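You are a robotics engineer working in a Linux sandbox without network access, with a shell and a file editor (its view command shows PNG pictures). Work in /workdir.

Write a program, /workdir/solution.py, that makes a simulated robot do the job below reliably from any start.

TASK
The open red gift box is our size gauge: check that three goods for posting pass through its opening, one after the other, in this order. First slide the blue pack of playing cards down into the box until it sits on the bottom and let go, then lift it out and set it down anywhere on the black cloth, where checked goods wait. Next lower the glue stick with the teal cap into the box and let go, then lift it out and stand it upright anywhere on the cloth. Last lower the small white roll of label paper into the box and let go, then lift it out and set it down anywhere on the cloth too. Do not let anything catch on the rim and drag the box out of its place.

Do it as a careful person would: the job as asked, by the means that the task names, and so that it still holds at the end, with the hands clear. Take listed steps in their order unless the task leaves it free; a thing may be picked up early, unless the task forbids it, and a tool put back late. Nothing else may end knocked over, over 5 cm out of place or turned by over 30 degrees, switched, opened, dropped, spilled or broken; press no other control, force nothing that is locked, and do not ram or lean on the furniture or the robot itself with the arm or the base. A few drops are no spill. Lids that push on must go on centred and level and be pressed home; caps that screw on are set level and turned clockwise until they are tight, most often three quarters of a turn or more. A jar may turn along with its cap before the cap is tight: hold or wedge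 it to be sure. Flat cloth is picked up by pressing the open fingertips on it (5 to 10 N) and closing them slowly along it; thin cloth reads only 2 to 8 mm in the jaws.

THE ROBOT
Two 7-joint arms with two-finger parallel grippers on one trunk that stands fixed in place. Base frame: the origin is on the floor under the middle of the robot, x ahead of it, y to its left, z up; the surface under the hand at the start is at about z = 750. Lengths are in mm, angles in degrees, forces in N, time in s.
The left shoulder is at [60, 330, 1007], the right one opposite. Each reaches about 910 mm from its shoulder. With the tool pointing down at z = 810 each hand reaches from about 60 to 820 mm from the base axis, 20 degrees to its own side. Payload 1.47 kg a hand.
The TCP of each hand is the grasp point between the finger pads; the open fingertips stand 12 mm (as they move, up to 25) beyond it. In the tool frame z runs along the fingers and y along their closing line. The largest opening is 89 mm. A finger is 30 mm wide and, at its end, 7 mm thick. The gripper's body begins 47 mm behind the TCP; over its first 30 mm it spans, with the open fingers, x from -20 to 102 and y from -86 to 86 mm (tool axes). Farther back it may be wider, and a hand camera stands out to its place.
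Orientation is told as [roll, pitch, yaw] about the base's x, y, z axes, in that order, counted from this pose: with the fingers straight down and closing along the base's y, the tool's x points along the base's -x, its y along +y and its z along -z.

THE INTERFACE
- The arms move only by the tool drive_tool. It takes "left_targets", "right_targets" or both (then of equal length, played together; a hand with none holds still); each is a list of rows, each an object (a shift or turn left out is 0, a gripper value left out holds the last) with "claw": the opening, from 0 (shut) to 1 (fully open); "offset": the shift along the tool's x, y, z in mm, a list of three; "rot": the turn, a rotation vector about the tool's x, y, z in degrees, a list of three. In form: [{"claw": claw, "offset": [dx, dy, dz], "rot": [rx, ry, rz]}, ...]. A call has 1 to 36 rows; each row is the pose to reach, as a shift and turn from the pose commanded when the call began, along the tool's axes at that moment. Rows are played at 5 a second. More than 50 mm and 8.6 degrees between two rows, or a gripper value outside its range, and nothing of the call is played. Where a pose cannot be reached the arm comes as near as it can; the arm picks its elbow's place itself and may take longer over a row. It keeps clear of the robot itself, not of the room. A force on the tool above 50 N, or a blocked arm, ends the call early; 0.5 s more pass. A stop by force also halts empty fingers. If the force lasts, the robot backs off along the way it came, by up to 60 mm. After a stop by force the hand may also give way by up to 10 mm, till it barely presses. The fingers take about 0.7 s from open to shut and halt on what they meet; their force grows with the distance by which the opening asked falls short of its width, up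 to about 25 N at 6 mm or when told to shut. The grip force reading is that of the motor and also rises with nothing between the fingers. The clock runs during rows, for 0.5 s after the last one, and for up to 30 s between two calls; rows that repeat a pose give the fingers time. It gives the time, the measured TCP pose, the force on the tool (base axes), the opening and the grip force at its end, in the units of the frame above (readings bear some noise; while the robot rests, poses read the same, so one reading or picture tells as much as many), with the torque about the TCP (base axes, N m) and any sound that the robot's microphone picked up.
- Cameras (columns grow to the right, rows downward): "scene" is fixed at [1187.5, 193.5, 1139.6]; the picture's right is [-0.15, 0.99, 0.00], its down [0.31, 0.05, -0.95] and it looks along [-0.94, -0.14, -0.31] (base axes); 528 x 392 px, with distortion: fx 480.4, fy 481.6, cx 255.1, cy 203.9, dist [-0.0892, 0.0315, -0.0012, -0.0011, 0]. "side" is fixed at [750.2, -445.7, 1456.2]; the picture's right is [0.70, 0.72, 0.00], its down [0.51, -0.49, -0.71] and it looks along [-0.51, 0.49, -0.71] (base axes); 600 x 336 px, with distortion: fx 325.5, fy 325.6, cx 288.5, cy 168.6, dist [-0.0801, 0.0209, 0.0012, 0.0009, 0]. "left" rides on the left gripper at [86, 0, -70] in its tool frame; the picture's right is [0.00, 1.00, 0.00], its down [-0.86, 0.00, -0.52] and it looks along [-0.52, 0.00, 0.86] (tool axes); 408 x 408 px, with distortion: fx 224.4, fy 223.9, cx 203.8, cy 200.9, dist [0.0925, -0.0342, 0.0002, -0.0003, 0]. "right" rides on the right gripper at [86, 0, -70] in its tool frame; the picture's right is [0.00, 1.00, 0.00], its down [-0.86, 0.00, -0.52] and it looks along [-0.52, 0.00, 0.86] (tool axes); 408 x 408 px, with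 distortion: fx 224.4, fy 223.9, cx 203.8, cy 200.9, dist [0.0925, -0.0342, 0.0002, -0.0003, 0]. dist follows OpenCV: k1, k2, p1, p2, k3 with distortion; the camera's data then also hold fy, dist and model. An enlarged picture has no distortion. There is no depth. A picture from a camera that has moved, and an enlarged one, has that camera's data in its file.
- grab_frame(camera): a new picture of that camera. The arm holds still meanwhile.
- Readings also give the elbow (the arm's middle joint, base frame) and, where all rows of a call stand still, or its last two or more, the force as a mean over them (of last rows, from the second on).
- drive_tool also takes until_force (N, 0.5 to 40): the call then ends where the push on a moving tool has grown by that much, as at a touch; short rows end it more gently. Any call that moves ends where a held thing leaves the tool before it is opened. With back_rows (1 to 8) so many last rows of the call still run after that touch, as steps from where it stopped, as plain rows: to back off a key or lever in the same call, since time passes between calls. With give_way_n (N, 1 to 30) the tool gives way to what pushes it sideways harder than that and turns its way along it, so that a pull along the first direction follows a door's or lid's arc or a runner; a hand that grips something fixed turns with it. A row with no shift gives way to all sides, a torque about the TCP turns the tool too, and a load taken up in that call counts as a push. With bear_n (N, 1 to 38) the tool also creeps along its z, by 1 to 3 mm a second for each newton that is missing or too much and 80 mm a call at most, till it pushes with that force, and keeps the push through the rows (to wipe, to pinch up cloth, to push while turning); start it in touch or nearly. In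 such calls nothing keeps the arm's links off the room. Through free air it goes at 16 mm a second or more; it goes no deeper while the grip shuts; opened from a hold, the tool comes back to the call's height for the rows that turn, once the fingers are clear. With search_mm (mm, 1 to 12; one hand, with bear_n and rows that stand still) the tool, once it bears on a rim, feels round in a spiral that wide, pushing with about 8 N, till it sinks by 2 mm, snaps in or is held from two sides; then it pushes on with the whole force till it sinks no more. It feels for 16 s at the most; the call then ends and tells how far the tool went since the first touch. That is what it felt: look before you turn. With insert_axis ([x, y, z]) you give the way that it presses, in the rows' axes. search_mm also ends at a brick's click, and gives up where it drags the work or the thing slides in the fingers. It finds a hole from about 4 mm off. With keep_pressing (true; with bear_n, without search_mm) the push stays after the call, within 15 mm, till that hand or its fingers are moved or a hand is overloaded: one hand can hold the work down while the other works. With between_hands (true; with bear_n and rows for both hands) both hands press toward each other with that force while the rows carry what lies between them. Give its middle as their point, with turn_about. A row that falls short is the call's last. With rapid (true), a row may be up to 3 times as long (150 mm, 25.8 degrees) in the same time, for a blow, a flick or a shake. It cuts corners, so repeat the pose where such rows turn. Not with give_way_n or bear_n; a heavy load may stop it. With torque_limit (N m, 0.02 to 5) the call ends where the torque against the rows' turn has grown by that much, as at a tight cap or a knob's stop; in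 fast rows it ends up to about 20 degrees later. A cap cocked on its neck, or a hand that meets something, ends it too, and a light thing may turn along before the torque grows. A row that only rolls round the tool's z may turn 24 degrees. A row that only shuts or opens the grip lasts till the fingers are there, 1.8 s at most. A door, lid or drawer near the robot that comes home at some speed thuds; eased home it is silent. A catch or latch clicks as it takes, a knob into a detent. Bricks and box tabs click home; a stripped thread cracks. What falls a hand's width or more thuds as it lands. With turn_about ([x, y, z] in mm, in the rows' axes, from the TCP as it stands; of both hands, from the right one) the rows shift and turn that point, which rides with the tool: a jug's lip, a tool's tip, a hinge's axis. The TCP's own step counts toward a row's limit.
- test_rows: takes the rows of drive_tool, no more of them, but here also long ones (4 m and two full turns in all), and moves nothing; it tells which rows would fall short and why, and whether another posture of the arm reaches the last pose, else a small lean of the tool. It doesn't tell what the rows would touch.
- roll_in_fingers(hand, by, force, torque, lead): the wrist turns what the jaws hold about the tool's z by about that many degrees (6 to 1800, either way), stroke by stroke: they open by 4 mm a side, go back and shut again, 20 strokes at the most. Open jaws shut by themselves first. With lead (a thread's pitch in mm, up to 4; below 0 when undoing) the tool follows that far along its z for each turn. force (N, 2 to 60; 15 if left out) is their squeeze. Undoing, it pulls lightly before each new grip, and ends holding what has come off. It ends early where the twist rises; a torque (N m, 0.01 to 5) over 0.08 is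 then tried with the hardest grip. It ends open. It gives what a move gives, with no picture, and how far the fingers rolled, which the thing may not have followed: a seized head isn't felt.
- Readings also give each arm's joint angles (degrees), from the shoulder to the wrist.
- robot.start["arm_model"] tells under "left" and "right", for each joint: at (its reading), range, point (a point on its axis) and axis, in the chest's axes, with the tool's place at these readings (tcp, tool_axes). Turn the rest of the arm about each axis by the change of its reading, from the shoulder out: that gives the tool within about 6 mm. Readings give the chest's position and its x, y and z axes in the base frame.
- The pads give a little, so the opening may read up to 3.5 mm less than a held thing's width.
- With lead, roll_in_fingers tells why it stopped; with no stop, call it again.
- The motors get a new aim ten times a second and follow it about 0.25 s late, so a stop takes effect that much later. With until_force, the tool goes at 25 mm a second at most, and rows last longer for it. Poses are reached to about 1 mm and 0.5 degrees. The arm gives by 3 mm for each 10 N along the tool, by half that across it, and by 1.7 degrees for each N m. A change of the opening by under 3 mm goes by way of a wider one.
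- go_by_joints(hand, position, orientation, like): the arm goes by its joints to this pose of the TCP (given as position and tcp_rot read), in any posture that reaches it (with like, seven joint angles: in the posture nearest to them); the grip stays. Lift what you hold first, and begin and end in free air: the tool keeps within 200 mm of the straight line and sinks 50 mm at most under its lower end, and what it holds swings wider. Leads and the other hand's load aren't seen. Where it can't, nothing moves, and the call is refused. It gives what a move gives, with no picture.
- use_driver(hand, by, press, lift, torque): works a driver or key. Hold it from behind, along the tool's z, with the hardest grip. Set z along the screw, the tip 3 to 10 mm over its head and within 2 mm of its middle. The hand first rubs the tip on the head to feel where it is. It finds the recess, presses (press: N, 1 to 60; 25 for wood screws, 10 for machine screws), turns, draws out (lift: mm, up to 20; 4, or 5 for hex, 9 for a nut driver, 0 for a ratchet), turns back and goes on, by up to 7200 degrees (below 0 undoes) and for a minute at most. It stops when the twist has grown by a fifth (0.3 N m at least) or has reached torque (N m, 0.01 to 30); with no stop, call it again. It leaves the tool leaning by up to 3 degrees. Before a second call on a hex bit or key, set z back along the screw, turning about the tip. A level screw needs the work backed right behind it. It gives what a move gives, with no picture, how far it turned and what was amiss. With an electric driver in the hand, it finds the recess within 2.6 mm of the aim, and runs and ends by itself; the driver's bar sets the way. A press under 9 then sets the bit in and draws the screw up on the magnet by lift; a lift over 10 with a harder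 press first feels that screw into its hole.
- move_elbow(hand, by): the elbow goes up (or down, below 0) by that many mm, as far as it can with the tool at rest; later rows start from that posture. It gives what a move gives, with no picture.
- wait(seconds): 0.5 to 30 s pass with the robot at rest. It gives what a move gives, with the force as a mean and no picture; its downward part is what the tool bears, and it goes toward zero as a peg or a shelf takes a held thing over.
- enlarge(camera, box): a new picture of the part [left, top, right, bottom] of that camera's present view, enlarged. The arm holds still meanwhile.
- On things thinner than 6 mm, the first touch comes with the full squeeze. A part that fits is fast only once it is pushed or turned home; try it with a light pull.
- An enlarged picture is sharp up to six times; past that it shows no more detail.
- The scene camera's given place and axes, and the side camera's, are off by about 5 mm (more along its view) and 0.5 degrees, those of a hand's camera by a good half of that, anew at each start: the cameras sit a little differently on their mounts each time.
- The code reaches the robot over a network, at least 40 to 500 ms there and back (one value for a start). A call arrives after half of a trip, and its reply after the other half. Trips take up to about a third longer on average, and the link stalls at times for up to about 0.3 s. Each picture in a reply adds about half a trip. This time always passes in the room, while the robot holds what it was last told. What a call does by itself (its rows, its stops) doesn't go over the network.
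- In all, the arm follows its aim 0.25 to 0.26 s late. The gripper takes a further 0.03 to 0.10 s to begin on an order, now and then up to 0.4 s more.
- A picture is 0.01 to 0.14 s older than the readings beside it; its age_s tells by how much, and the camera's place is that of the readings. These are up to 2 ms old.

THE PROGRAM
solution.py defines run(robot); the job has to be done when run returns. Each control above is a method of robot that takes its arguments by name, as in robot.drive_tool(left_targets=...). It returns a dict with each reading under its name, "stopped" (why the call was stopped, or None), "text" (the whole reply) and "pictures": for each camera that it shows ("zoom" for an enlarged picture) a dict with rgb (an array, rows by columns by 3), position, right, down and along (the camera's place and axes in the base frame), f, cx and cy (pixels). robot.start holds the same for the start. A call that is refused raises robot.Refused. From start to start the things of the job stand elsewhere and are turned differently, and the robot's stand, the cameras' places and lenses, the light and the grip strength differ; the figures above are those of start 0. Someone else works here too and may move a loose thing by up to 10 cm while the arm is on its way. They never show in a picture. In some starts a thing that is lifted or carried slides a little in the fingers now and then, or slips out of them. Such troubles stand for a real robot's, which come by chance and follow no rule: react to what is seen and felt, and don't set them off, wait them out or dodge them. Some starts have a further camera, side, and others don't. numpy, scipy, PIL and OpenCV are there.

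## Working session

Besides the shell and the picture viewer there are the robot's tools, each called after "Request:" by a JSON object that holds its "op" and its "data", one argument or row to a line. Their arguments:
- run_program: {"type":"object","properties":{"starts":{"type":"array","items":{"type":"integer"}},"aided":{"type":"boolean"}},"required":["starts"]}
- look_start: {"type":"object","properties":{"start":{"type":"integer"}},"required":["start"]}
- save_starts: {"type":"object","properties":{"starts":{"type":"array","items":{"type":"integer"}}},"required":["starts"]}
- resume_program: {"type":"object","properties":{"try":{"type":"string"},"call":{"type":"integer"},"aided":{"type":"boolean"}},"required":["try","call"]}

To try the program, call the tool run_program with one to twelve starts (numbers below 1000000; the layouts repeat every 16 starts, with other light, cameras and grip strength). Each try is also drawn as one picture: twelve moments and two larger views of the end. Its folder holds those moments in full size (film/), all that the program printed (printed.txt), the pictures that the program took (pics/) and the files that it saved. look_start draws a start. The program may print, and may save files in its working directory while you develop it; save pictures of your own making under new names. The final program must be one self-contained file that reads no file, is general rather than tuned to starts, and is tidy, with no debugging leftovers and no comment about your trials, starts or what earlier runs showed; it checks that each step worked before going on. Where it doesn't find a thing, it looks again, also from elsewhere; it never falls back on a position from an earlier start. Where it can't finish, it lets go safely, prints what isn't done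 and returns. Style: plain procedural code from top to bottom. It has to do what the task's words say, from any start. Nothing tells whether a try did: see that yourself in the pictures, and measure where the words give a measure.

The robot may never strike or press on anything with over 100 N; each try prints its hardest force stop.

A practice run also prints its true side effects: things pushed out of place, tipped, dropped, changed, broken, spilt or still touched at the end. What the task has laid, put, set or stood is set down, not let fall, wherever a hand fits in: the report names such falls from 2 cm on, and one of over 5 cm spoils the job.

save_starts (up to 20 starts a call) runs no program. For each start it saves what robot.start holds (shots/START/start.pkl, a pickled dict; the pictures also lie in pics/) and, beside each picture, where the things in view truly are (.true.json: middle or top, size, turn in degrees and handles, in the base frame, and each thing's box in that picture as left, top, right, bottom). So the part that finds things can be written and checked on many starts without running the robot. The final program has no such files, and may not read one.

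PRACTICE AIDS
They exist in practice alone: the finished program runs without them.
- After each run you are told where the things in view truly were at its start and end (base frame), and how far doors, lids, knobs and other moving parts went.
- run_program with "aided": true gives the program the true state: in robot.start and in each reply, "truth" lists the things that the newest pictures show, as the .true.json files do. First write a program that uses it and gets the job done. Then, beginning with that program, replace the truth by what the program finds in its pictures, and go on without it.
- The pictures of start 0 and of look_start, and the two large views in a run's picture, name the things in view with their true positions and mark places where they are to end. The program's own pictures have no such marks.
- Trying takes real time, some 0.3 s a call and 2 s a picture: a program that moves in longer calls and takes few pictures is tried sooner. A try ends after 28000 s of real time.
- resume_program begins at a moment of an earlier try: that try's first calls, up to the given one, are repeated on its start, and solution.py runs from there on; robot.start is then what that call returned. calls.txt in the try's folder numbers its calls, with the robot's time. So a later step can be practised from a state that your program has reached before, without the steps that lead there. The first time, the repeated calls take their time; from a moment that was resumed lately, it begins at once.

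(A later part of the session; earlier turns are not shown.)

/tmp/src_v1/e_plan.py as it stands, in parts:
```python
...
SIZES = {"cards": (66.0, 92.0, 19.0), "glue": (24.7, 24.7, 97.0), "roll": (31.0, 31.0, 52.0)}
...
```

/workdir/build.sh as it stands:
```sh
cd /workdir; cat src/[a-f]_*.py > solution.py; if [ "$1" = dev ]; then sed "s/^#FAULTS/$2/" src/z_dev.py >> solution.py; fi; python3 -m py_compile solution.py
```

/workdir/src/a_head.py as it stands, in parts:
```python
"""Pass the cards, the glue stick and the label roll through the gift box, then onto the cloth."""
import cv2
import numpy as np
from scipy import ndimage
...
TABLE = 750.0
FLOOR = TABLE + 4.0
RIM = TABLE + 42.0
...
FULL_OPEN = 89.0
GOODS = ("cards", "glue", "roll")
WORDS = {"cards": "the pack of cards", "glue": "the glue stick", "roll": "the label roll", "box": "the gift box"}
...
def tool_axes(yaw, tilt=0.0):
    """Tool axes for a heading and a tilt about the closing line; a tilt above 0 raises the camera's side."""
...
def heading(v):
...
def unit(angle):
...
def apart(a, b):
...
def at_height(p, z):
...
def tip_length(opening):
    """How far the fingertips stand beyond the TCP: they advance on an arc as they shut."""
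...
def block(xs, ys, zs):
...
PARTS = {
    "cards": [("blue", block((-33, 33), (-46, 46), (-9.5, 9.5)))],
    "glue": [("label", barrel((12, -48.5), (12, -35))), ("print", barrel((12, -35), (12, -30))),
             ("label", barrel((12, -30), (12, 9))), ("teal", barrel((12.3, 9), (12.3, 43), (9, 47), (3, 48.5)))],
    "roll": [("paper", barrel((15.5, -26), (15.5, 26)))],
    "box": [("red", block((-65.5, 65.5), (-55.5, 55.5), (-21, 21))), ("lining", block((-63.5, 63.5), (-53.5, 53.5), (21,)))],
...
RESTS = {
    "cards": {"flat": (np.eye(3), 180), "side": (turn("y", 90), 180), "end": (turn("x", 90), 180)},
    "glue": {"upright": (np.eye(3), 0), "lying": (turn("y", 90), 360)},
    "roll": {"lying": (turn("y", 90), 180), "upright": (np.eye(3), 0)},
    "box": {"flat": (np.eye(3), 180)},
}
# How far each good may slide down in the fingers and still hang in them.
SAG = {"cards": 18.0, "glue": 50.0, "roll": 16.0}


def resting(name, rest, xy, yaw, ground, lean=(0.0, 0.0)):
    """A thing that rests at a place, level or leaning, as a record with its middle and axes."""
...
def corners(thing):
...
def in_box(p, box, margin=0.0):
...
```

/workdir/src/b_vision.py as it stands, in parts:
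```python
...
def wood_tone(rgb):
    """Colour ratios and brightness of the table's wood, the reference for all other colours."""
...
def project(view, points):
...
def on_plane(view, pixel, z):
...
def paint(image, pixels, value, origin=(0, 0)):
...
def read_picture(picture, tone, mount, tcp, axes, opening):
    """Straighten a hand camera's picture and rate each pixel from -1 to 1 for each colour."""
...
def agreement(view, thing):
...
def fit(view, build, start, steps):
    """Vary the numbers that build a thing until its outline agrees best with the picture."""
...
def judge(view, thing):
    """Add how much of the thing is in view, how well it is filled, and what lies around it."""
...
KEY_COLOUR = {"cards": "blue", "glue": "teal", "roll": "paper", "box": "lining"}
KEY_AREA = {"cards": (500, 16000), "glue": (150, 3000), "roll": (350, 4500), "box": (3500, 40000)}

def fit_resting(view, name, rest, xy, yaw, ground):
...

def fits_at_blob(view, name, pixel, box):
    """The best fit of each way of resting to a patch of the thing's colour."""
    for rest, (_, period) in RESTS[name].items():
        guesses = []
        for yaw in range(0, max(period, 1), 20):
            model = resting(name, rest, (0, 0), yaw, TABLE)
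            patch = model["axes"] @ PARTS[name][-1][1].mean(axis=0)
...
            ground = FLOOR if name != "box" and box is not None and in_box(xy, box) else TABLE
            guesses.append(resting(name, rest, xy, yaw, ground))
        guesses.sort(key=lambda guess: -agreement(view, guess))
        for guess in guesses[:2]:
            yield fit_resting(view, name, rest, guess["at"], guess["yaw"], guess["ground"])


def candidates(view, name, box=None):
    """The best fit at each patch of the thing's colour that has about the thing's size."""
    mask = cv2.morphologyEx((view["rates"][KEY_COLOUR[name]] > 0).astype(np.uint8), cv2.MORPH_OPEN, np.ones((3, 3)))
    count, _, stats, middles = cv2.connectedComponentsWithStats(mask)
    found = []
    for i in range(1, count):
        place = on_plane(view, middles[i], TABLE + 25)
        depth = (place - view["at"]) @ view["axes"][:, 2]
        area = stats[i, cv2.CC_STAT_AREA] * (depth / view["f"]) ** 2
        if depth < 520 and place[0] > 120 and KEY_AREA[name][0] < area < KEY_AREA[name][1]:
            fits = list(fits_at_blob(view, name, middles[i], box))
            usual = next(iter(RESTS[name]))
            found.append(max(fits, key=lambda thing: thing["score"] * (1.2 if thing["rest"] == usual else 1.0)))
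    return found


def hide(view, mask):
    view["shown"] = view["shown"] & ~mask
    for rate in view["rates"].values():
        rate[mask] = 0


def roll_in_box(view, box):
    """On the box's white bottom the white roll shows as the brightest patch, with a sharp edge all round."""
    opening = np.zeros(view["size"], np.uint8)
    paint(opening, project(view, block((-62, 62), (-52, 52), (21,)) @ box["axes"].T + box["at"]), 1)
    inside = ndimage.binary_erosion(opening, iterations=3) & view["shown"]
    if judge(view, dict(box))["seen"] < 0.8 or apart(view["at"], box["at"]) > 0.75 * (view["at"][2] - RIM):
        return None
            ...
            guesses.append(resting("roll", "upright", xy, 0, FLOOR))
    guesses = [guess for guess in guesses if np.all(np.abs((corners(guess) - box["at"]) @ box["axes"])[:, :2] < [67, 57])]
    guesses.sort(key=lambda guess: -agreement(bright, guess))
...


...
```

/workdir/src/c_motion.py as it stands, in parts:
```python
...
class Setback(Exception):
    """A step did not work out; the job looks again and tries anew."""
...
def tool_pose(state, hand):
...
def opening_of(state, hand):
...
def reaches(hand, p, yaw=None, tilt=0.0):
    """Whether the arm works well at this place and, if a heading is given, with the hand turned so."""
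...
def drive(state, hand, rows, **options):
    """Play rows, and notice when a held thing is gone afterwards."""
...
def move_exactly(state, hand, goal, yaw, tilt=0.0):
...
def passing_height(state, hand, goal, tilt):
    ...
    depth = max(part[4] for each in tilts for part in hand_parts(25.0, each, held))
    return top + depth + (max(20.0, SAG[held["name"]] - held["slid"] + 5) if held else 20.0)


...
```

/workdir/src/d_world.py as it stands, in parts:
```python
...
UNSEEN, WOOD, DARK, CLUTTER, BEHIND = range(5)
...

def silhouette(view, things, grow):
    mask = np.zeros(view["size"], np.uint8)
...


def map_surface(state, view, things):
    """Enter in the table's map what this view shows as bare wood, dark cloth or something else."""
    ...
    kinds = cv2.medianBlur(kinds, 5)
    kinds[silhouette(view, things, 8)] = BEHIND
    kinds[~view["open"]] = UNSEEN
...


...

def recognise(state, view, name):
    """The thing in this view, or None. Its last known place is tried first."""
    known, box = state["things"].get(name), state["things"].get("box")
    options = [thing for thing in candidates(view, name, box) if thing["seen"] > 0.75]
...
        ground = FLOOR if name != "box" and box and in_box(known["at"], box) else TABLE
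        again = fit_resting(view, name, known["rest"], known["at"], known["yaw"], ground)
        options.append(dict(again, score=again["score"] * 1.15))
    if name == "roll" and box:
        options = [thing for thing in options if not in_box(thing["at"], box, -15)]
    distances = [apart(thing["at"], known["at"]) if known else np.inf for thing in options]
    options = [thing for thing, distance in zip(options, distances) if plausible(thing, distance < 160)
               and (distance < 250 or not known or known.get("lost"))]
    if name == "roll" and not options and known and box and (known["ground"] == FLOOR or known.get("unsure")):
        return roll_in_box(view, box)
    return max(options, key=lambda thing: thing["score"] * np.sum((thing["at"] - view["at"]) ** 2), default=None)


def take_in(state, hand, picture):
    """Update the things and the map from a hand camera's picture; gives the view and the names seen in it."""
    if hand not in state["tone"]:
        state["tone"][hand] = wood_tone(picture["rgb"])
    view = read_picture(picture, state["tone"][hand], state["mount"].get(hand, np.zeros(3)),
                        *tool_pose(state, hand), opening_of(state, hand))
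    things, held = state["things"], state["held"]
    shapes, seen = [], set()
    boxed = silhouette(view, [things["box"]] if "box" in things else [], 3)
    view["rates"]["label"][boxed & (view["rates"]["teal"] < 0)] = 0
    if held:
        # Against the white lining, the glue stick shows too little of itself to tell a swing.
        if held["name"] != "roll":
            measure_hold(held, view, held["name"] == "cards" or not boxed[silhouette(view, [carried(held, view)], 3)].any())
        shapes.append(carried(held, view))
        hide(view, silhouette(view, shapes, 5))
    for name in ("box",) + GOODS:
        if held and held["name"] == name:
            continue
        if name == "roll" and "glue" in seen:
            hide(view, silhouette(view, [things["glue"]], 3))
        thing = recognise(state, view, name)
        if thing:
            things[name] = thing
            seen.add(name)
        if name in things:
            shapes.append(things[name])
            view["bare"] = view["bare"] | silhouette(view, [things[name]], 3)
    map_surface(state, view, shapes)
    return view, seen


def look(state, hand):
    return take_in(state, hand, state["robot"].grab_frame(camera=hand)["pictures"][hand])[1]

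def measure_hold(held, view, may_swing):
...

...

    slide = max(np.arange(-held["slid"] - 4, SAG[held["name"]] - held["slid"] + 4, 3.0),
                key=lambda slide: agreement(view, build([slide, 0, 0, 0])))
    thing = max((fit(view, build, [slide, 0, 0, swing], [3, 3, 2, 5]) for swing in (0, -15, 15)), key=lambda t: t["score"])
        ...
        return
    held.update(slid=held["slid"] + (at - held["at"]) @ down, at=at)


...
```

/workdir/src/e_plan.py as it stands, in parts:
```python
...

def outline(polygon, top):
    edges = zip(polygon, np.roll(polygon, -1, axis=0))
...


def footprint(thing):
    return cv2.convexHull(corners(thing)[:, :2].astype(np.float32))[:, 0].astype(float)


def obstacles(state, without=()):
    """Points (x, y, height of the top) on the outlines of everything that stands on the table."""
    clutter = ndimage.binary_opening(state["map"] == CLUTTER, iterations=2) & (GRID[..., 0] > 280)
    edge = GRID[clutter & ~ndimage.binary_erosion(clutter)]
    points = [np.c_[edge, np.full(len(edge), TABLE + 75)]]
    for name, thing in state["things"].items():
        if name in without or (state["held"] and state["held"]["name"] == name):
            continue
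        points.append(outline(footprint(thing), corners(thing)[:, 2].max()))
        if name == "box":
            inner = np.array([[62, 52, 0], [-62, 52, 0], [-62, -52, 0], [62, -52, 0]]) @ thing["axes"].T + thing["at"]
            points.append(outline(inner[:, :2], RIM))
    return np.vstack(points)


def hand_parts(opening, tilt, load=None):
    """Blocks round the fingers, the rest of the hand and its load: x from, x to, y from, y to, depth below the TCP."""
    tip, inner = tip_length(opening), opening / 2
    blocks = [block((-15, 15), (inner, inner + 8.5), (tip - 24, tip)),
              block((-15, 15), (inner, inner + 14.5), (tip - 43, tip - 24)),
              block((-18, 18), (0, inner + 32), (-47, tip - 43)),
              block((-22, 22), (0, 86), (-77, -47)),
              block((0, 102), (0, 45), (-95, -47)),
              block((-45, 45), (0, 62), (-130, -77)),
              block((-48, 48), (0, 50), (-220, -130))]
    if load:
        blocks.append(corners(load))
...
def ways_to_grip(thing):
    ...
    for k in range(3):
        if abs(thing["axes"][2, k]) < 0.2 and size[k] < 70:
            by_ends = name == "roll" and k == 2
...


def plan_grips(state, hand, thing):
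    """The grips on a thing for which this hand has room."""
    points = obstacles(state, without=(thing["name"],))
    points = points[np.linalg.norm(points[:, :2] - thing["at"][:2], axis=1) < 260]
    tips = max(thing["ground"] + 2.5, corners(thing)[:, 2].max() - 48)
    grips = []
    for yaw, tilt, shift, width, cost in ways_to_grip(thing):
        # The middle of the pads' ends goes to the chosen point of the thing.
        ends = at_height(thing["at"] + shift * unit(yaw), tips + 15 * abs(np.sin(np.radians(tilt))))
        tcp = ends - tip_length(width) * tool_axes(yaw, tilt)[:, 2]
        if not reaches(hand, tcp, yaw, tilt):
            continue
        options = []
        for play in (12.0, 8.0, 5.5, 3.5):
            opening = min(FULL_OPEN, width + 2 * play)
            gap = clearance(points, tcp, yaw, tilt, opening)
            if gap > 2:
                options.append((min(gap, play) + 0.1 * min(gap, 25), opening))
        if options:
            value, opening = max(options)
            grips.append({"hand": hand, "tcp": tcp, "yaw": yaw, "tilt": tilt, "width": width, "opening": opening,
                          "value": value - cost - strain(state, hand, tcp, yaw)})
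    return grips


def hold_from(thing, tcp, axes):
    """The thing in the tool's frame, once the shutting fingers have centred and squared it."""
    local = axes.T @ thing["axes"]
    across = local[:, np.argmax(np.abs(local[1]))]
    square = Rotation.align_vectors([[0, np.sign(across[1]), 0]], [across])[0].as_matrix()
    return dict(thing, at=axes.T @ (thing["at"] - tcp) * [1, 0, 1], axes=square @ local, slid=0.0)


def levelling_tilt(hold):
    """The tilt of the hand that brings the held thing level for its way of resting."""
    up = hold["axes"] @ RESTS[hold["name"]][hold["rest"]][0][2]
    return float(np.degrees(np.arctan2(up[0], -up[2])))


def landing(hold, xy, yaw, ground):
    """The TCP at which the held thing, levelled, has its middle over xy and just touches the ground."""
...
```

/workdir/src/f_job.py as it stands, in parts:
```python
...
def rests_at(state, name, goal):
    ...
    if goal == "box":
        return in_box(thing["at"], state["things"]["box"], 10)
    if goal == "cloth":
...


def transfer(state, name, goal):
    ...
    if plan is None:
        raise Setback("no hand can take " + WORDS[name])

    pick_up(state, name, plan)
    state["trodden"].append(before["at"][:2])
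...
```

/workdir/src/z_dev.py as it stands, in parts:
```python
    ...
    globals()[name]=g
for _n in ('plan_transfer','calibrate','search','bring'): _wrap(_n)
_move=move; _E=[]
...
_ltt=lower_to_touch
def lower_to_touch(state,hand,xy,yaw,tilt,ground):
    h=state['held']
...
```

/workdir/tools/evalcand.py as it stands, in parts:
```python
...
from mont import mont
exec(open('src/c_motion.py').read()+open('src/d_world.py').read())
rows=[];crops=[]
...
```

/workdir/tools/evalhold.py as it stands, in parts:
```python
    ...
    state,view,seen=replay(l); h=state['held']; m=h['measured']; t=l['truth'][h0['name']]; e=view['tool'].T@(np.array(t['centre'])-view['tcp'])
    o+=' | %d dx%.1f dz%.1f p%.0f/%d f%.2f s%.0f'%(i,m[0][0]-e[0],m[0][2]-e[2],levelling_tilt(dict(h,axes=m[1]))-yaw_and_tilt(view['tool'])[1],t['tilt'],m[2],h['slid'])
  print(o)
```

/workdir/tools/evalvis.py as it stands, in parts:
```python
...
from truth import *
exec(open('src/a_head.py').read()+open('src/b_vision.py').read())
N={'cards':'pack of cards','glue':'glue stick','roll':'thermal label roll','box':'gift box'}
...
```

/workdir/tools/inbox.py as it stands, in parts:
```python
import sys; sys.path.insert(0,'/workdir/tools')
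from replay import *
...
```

View /workdir/out/a.png

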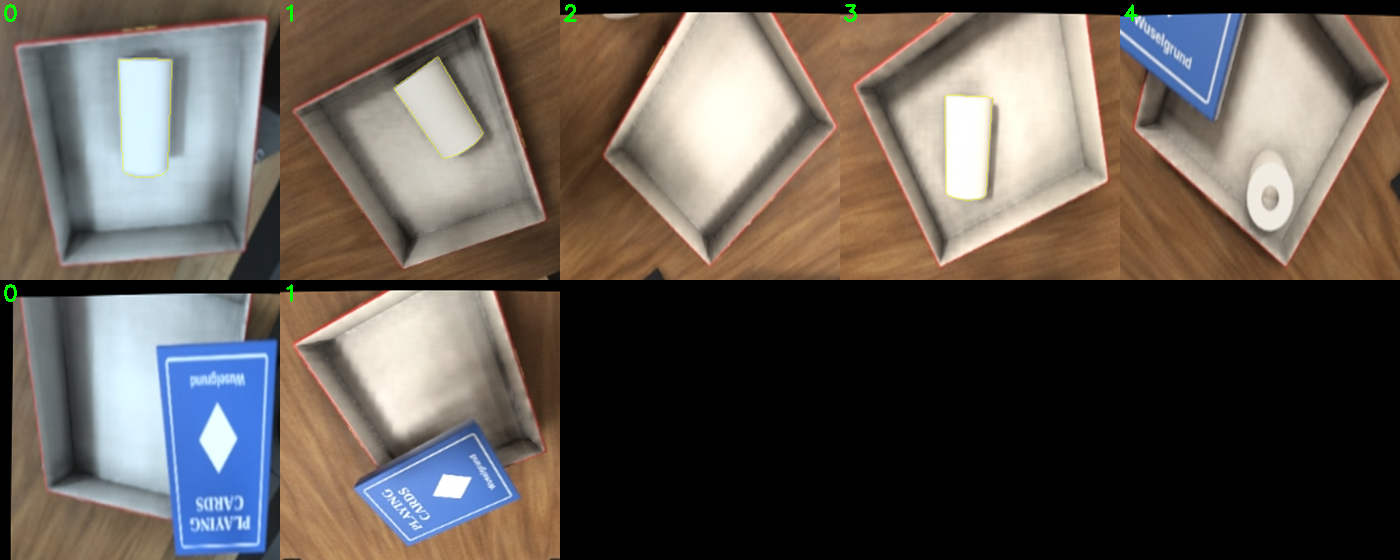

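```bash
cd /workdir; cat > /tmp/e.py <<'E'
import sys; sys.path.insert(0,'/workdir/tools')
from ed import *
sub('a_head','''
# How far each good may slide down in the fingers and still hang in them.
SAG = {"cards": 18.0, "glue": 50.0, "roll": 16.0}''','')
func('a_head','in_box','''
def footprint(thing):
    """Points a few mm apart round the thing's outline, seen from above."""
    hull = cv2.convexHull(corners(thing)[:, :2].astype(np.float32))[:, 0].astype(float)
    return outline(hull)


def outline(polygon):
    return np.vstack([np.linspace(a, b, int(apart(a, b) / 4) + 2) for a, b in zip(polygon, np.roll(polygon, -1, axis=0))])


def box_opening(box):
    return np.array([[62, 52, 21], [-62, 52, 21], [-62, -52, 21], [62, -52, 21]]) @ box["axes"].T + box["at"]


def beyond_wall(points, box):
    """How far each point lies outside the box's walls, seen from above; below 0 inside."""
    local = (np.asarray(points)[..., :2] - box["at"][:2]) @ box["axes"][:2, :2]
    return (np.abs(local) - [64, 54]).max(axis=-1)


def over_wall(thing, box):
    """How far a thing reaches across a wall of the box; below 0 if it is all inside or all outside."""
    beyond = beyond_wall(footprint(thing), box)
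    return min(beyond.max(), -beyond.min())


def ground_at(p, box):
    return FLOOR if box is not None and beyond_wall(p, box) < 0 else TABLE
''')
s=open('/workdir/src/e_plan.py').read()
i=s.index('def outline('); j=s.index('def obstacles('); open('/workdir/src/e_plan.py','w').write(s[:i]+s[j:])
func('e_plan','obstacles','''
def obstacles(state, without=None):
    """Points (x, y, height of the top) on the outlines of everything that stands on the table."""
    clutter = ndimage.binary_opening(state["map"] == CLUTTER, iterations=2) & (GRID[..., 0] > 280)
    outlines = [(GRID[clutter & ~ndimage.binary_erosion(clutter)], TABLE + 75)]
    for name, thing in state["things"].items():
        if name != without and not (state["held"] and state["held"]["name"] == name):
            outlines.append((footprint(thing), corners(thing)[:, 2].max()))
        if name == "box":
            outlines.append((outline(box_opening(thing)[:, :2]), RIM))
    return np.vstack([np.c_[points, np.full(len(points), top)] for points, top in outlines])
''')
for f in ('e_plan','f_job'):
    p='/workdir/src/%s.py'%f; s=open(p).read()
    import re
    s=re.sub(r'without=\(([^(),]+),\)',r'without=\1',s); open(p,'w').write(s)
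sub('f_job','return in_box(thing["at"], state["things"]["box"], 10)','return beyond_wall(footprint(thing), state["things"]["box"]).max() < 3 and thing["ground"] == FLOOR')
# ---- vision
func('b_vision','fits_at_blob','''
def fits_at_blob(view, name, pixel, box):
    """The best level fits, for each way of resting, to a patch of the thing's colour."""
    for rest, (_, period) in RESTS[name].items():
        guesses = []
        for yaw in range(0, max(period, 1), 20):
            model = resting(name, rest, (0, 0), yaw, TABLE)
            patch = model["axes"] @ PARTS[name][-1][1].mean(axis=0)
            xy = on_plane(view, pixel, model["at"][2] + patch[2]) - patch
            guesses.append(resting(name, rest, xy, yaw, ground_at(xy, box)))
        guesses.sort(key=lambda guess: -agreement(view, guess))
        for guess in guesses[:2]:
            yield fit_resting(view, name, rest, guess["at"], guess["yaw"], guess["ground"])


def propped_fits(view, level, box):
    """Fits for a good that has fallen on the rim of the box: lying on top of it, or leaning on it."""
    name, rest = level["name"], level["rest"]
    both_ways = float(name == "cards")
    yield fit_resting(view, name, rest, on_plane(view, project(view, level["at"][None])[0], RIM + 10), level["yaw"], RIM)
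    for lean in [(25, 0), (-25, 0)] + [(0, 25), (0, -25)] * (name == "cards"):
        yield fit(view, lambda x: resting(name, rest, x[:2], x[2], level["ground"], np.clip(x[3:], -60, 60) * [1, both_ways]),
                  [*level["at"][:2], level["yaw"], *lean], [6, 6, 10, 10, 10])


def best_fit(view, name, pixel, box):
    """The likeliest pose for a patch of the thing's colour. Nothing level stands across a wall of the box."""
    def worth(thing):
        propped = any(thing["lean"]) or thing["ground"] == RIM
        possible = box is None or (over_wall(thing, box) > -8 if propped else over_wall(thing, box) < 6)
        usual = 0.97 if propped else 1.2 if thing["rest"] == next(iter(RESTS[name])) else 1.0
        return thing["score"] * usual * (1.0 if possible else 0.5)

    fits = list(fits_at_blob(view, name, pixel, box))
    if box is not None and abs(over_wall(max(fits, key=worth), box)) < 60:
        best = max(fits, key=worth)
        if over_wall(best, box) > 3 or best["spill"] > 0.15 or best["rest"] in ("side", "end"):
            flat = [thing for thing in fits if thing["rest"] in ("flat", "lying")]
            fits += propped_fits(view, max(flat, key=lambda thing: thing["score"]), box)
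    return max(fits, key=worth)
''')
sub('b_vision','''            fits = list(fits_at_blob(view, name, middles[i], box))
            usual = next(iter(RESTS[name]))
            found.append(max(fits, key=lambda thing: thing["score"] * (1.2 if thing["rest"] == usual else 1.0)))
''','''            found.append(best_fit(view, name, middles[i], box))
''')
sub('b_vision','"cards": (500, 16000)','"cards": (500, 18000)')
sub('b_vision','''    opening = np.zeros(view["size"], np.uint8)
    paint(opening, project(view, block((-62, 62), (-52, 52), (21,)) @ box["axes"].T + box["at"]), 1)
    inside = ndimage.binary_erosion(opening, iterations=3) & view["shown"]
''','''    inside = ndimage.binary_erosion(silhouette(view, [box_opening(box)], 1), iterations=4) & view["shown"]
''')
sub('b_vision','if np.all(np.abs((corners(guess) - box["at"]) @ box["axes"])[:, :2] < [67, 57])]','if beyond_wall(corners(guess), box).max() < 3]')
s=open('/workdir/src/d_world.py').read()
i=s.index('def silhouette('); j=s.index('def map_surface('); open('/workdir/src/d_world.py','w').write(s[:i]+s[j:])
sub('b_vision','def hide(view, mask):','''def silhouette(view, shapes, grow):
    """The pixels that convex shapes cover, each given by its corners, and grow pixels more."""
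    mask = np.zeros(view["size"], np.uint8)
    for points in shapes:
        if ((points - view["at"]) @ view["axes"][:, 2]).min() > 10:
            paint(mask, project(view, points), 1)
    return ndimage.binary_dilation(mask, iterations=grow)


def hide(view, mask):''')
sub('d_world','def map_surface(state, view, things):','def map_surface(state, view, shapes):')
sub('d_world','kinds[silhouette(view, things, 8)]','kinds[silhouette(view, shapes, 8)]')
func('d_world','recognise','''
def recognise(state, view, name):
    """The thing in this view, or None. Its last known place is tried as well as all patches of its colour."""
    known, box = state["things"].get(name), state["things"].get("box") if name != "box" else None
    options = [thing for thing in candidates(view, name, box) if thing["seen"] > 0.75]
    if known and judge(view, dict(known))["seen"] > (0.3 if name == "box" else 0.7):
        again = fit_resting(view, name, known["rest"], known["at"], known["yaw"], ground_at(known["at"], box))
        if box is None or over_wall(again, box) < 6:
            options.append(dict(again, score=again["score"] * 1.15))
    distances = [apart(thing["at"], known["at"]) if known else np.inf for thing in options]
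    options = [thing for thing, distance in zip(options, distances) if plausible(thing, distance < 160)
               and (distance < 250 or not known or known.get("lost"))]
    if name == "roll" and not options and known and box and (known["ground"] == FLOOR or known.get("unsure")):
        return roll_in_box(view, box)
    return max(options, key=lambda thing: thing["score"] * np.sum(thing["ray"] ** 2), default=None)
''')
func('d_world','take_in','''
def take_in(state, hand, picture):
    """Update the things and the map from a hand camera's picture; gives the view and the names seen in it."""
    if hand not in state["tone"]:
        state["tone"][hand] = wood_tone(picture["rgb"])
    view = read_picture(picture, state["tone"][hand], state["mount"].get(hand, np.zeros(3)),
                        *tool_pose(state, hand), opening_of(state, hand))
    things, held = state["things"], state["held"]
    shapes, seen = [], set()
    lined = discount_lining(view, things.get("box"))
    if held:
        # Against the white lining, the glue stick shows too little of itself to tell a swing.
        on_white = lined[silhouette(view, [corners(carried(held, view))], 3)].any()
        if held["name"] != "roll":
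            measure_hold(held, view, may_swing=held["name"] == "cards" or not on_white)
        shapes.append(corners(carried(held, view)))
        hide(view, silhouette(view, shapes, 5))
    for name in ("box",) + GOODS:
        if held and held["name"] == name:
            continue
        thing = recognise(state, view, name)
        if thing:
            things[name] = thing
            seen.add(name)
        if name in things:
            shapes.append(corners(things[name]))
            view["bare"] = view["bare"] | silhouette(view, shapes[-1:], 3)
        if thing and name == "box":
            discount_lining(view, thing)
        if thing and name == "glue":
            hide(view, silhouette(view, shapes[-1:], 3))
    map_surface(state, view, shapes)
    return view, seen
''')
sub('d_world','def take_in(','''def discount_lining(view, box):
    """Keep the box's white lining from counting as label or paper; gives the pixels where it shows."""
    lined = silhouette(view, [box_opening(box)] if box else [], 3)
    for colour in ("label", "paper"):
        view["rates"][colour][lined & (view["rates"]["teal"] < 0)] = 0
    return lined


def take_in(''')
sub('d_world','''np.arange(-held["slid"] - 4, SAG[held["name"]] - held["slid"] + 4, 3.0),
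                key=lambda slide: agreement(view, build([slide, 0, 0, 0])))''','''np.arange(-21, SIZES[held["name"]][2] / 2 + 6, 3.0), key=lambda slide: agreement(view, build([slide, 0, 0, 0])))''')
sub('d_world','''    held.update(slid=held["slid"] + (at - held["at"]) @ down, at=at)''','''    held["at"] = at''')
sub('e_plan',', slid=0.0)',')')
sub('c_motion','''    return top + depth + (max(20.0, SAG[held["name"]] - held["slid"] + 5) if held else 20.0)''','''    # A load can slide by as much as it stands above the fingertips.
    slide = tip_length(held["width"]) - corners(held)[:, 2].min() if held else 0.0
    return top + depth + max(20.0, min(slide, 50.0) + 5)''')
# ---- grips
sub('e_plan','if abs(thing["axes"][2, k]) < 0.2 and size[k] < 70:','if abs(thing["axes"][2, k]) < 0.3 and size[k] < 70 and (name == "cards" or k > 0):')
func('e_plan','plan_grips','''
def plan_grips(state, hand, thing):
    """The grips on a thing for which this hand has room: deep ones, or else ones that stay above the box's rim."""
    points = obstacles(state, without=thing["name"])
    points = points[np.linalg.norm(points[:, :2] - thing["at"][:2], axis=1) < 260]
    top = corners(thing)[:, 2].max()
    depths = [(max(thing["ground"] + 2.5, top - 48), 0.0)]
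    if depths[0][0] < RIM + 2.5 < (top - 7 if thing["rest"] in ("upright", "side", "end") else thing["at"][2] - 3):
        depths.append((RIM + 2.5, 12.0))
    grips = []
    for (yaw, tilt, shift, width, cost), (tips, shallow) in product(ways_to_grip(thing), depths):
        # The middle of the pads' ends goes to the chosen point of the thing.
        ends = at_height(thing["at"] + shift * unit(yaw), tips + 15 * abs(np.sin(np.radians(tilt))))
        tcp = ends - tip_length(width) * tool_axes(yaw, tilt)[:, 2]
        if not reaches(hand, tcp, yaw, tilt):
            continue
        options = []
        for play in (12.0, 8.0, 5.5, 3.5):
            opening = min(FULL_OPEN, width + 2 * play)
            gap = clearance(points, tcp, yaw, tilt, opening)
            if gap > 2:
                options.append((min(gap, play) + 0.1 * min(gap, 25), opening))
        if options:
            value, opening = max(options)
            grips.append({"hand": hand, "tcp": tcp, "yaw": yaw, "tilt": tilt, "width": width, "opening": opening,
                          "value": value - cost - shallow - strain(state, hand, tcp, yaw)})
    return grips


def plan_nudge(state, hand, thing):
    """Where to press on a thing with the shut fingertips, and how far to draw it to give the fingers room."""
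    box, points = state["things"]["box"], obstacles(state, without=thing["name"])
    if beyond_wall(thing["at"], box) < 0:
        way = box["at"] - thing["at"]
    else:
        gaps = np.linalg.norm(points[:, None, :2] - footprint(thing), axis=2).min(axis=1)
        way = thing["at"] - points[gaps < gaps.min() + 6].mean(axis=0)
    length, way = np.clip(np.linalg.norm(way[:2]), 10, 28), unit(heading(way))
    lowest = resting(thing["name"], thing["rest"], thing["at"], 0, thing["ground"])
    nudges = []
    for back, twist in product(np.arange(-12, 13, 2.0), range(0, 360, 15)):
        yaw = heading(way) + twist
        tcp = at_height(thing["at"] - back * way, corners(lowest)[:, 2].max() + tip_length(0))
        # What rolls moves half as far as the fingertips, whose end must stay over it.
        cover = back + 15 * abs(np.cos(np.radians(twist))) + 6 * abs(np.sin(np.radians(twist))) - 3
        draw = min(length, cover) * 2 if thing["rest"] == "lying" else length
        if draw > 8 and reaches(hand, tcp, yaw) and min(clearance(points, tcp + s * draw * way, yaw, 0.0, 0.0) for s in (0, 1)) > 2.5:
            nudges.append((draw - 0.8 * abs(back) - strain(state, hand, tcp, yaw), tuple(tcp), yaw, tuple(draw * way)))
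    return max(nudges, default=None)
''')
sub('a_head','import cv2\n','from itertools import product\n\nimport cv2\n')
sub('f_job','def lower_to_touch(','''def nudge(state, hand, name):
    """Draw a thing that the fingers cannot get round into the open."""
    thing = state["things"][name]
    plan = plan_nudge(state, hand, thing)
    if plan is None:
        raise Setback("no hand can take " + WORDS[name])
    tcp, yaw, draw = np.array(plan[1]), plan[2], np.array(plan[3])
    above = at_height(tcp, max(corners(thing)[:, 2].max(), RIM) + 12 + tip_length(0))
    travel(state, hand, at_height(tcp, TABLE + 150), yaw, opening=0.0)
    move_exactly(state, hand, above, yaw)
    move(state, hand, tcp - [0, 0, 5], yaw, pace=2.5, touch=2.0)
    shift = tool_pose(state, hand)[1].T @ draw
    drive(state, hand, [{"offset": (share * shift).tolist()} for share in np.r_[0, np.linspace(0, 1, 18), 1, 1]], bear_n=3.0)
    move(state, hand, tool_pose(state, hand)[0] + [0, 0, 8], yaw, pace=3.0)
    thing["unsure"] = True


def lower_to_touch(''')
sub('f_job','''        raise Setback("no hand can take " + WORDS[name])

    pick_up''','''        nudge(state, hand, name)
        return False

    pick_up''')
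s=open('/workdir/src/z_dev.py').read().replace("'calibrate','search','bring'","'calibrate','search','bring','nudge'")
open('/workdir/src/z_dev.py','w').write(s)
E
python3 /tmp/e.py; sed -i 's/state\[.held.\].setdefault(.slid.,0.0)/pass/' tools/replay.py; sed -i "s/ s%.0f'/'/; s/,h\['slid'\])/)/" tools/evalhold.py; sh build.sh dev "FAULTS=['roll','cards']*3; FAULT_R=(15,70)"; time python3 tools/inbox.py cards 009_start{1,8}; python3 tools/inbox.py roll 009_start8; python3 tools/inbox.py glue 008_start{0,2,3}; python3 tools/evalstart.py | sed 's/||.*//; s/([0-9.]*)//g' | paste - - 
```

```text
0 009_start1 27 true [249.0, 116.0, 801.0] 37.0 0 | est ('flat', [-2.0, 0.0, 0.0], 37, [0.0, 0.0], np.float32(0.98))
1 009_start8 32 true [511.0, 205.0, 801.0] -81.0 0 | est ('flat', [5.0, 9.0, -18.0], 101, [-28.0, -13.0], np.float32(0.99))
0 009_start8 3 true [380.0, 159.0, 766.0] -32.0 0 | est False
1 009_start8 10 true [488.0, 163.0, 770.0] -24.0 1 | est ('lying', [-0.0, 1.0, -0.0], 156, [0.0, 0.0], np.float32(0.87))
2 009_start8 115 true [465.0, 117.0, 780.0] 78.0 90 | est False
0 008_start0 25 true [465.0, 95.0, 784.0] 44.0 67 | est ('lying', [0.0, -2.0, -4.0], 324, [-17.0, -0.0], np.float32(0.99))
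1 008_start2 10 true [425.0, 52.0, 767.0] 2.0 90 | est ('lying', [-1.0, -1.0, -1.0], 273, [0.0, 0.0], np.float32(0.87))
2 008_start3 25 true [368.0, 140.0, 763.0] 8.0 90 | est ('lying', [-4.0, 14.0, -1.0], 98, [0.0, 0.0], np.float32(0.75))
3 008_start3 76 true [380.0, 32.0, 767.0] 27.0 90 | est ('lying', [1.0, 2.0, -1.0], 119, [0.0, 0.0], np.float32(0.83))
0 R box:3 cards:4 glue:3 L box:6 cards:5 roll:6 	1 R cards:3 L box:1 cards:3 roll:1 
2 R box:6 cards:5 glue:4 L box:6 roll:5 	3 R box:3 cards:3 glue:1 L box:2 
4 R cards:4 L box:3 cards:4 	5 R glue:2 L box:3 roll:3 
6 R box:3 cards:2 glue:2 L box:2 cards:3 	7 R cards:3 glue:2 L roll:6 
8 R cards:1 glue:3 L box:3 glue:5 roll:4 	9 R cards:4 glue:7 L box:3 roll:3 
10 R cards:1 glue:3 L box:2 roll:5 	11 R cards:5 L box:4 roll:2 
12 R cards:2 glue:1 L box:3 	13 R box:8 cards:8 glue:6 L box:3 cards:5 roll:3 
14 R box:6 cards:5 glue:8 L box:2 cards:1 	15 R box:3 cards:2 glue:5 L box:2 glue:7 roll:3 
real	0m1.303s
user	0m1.369s
sys	0m0.139s
```

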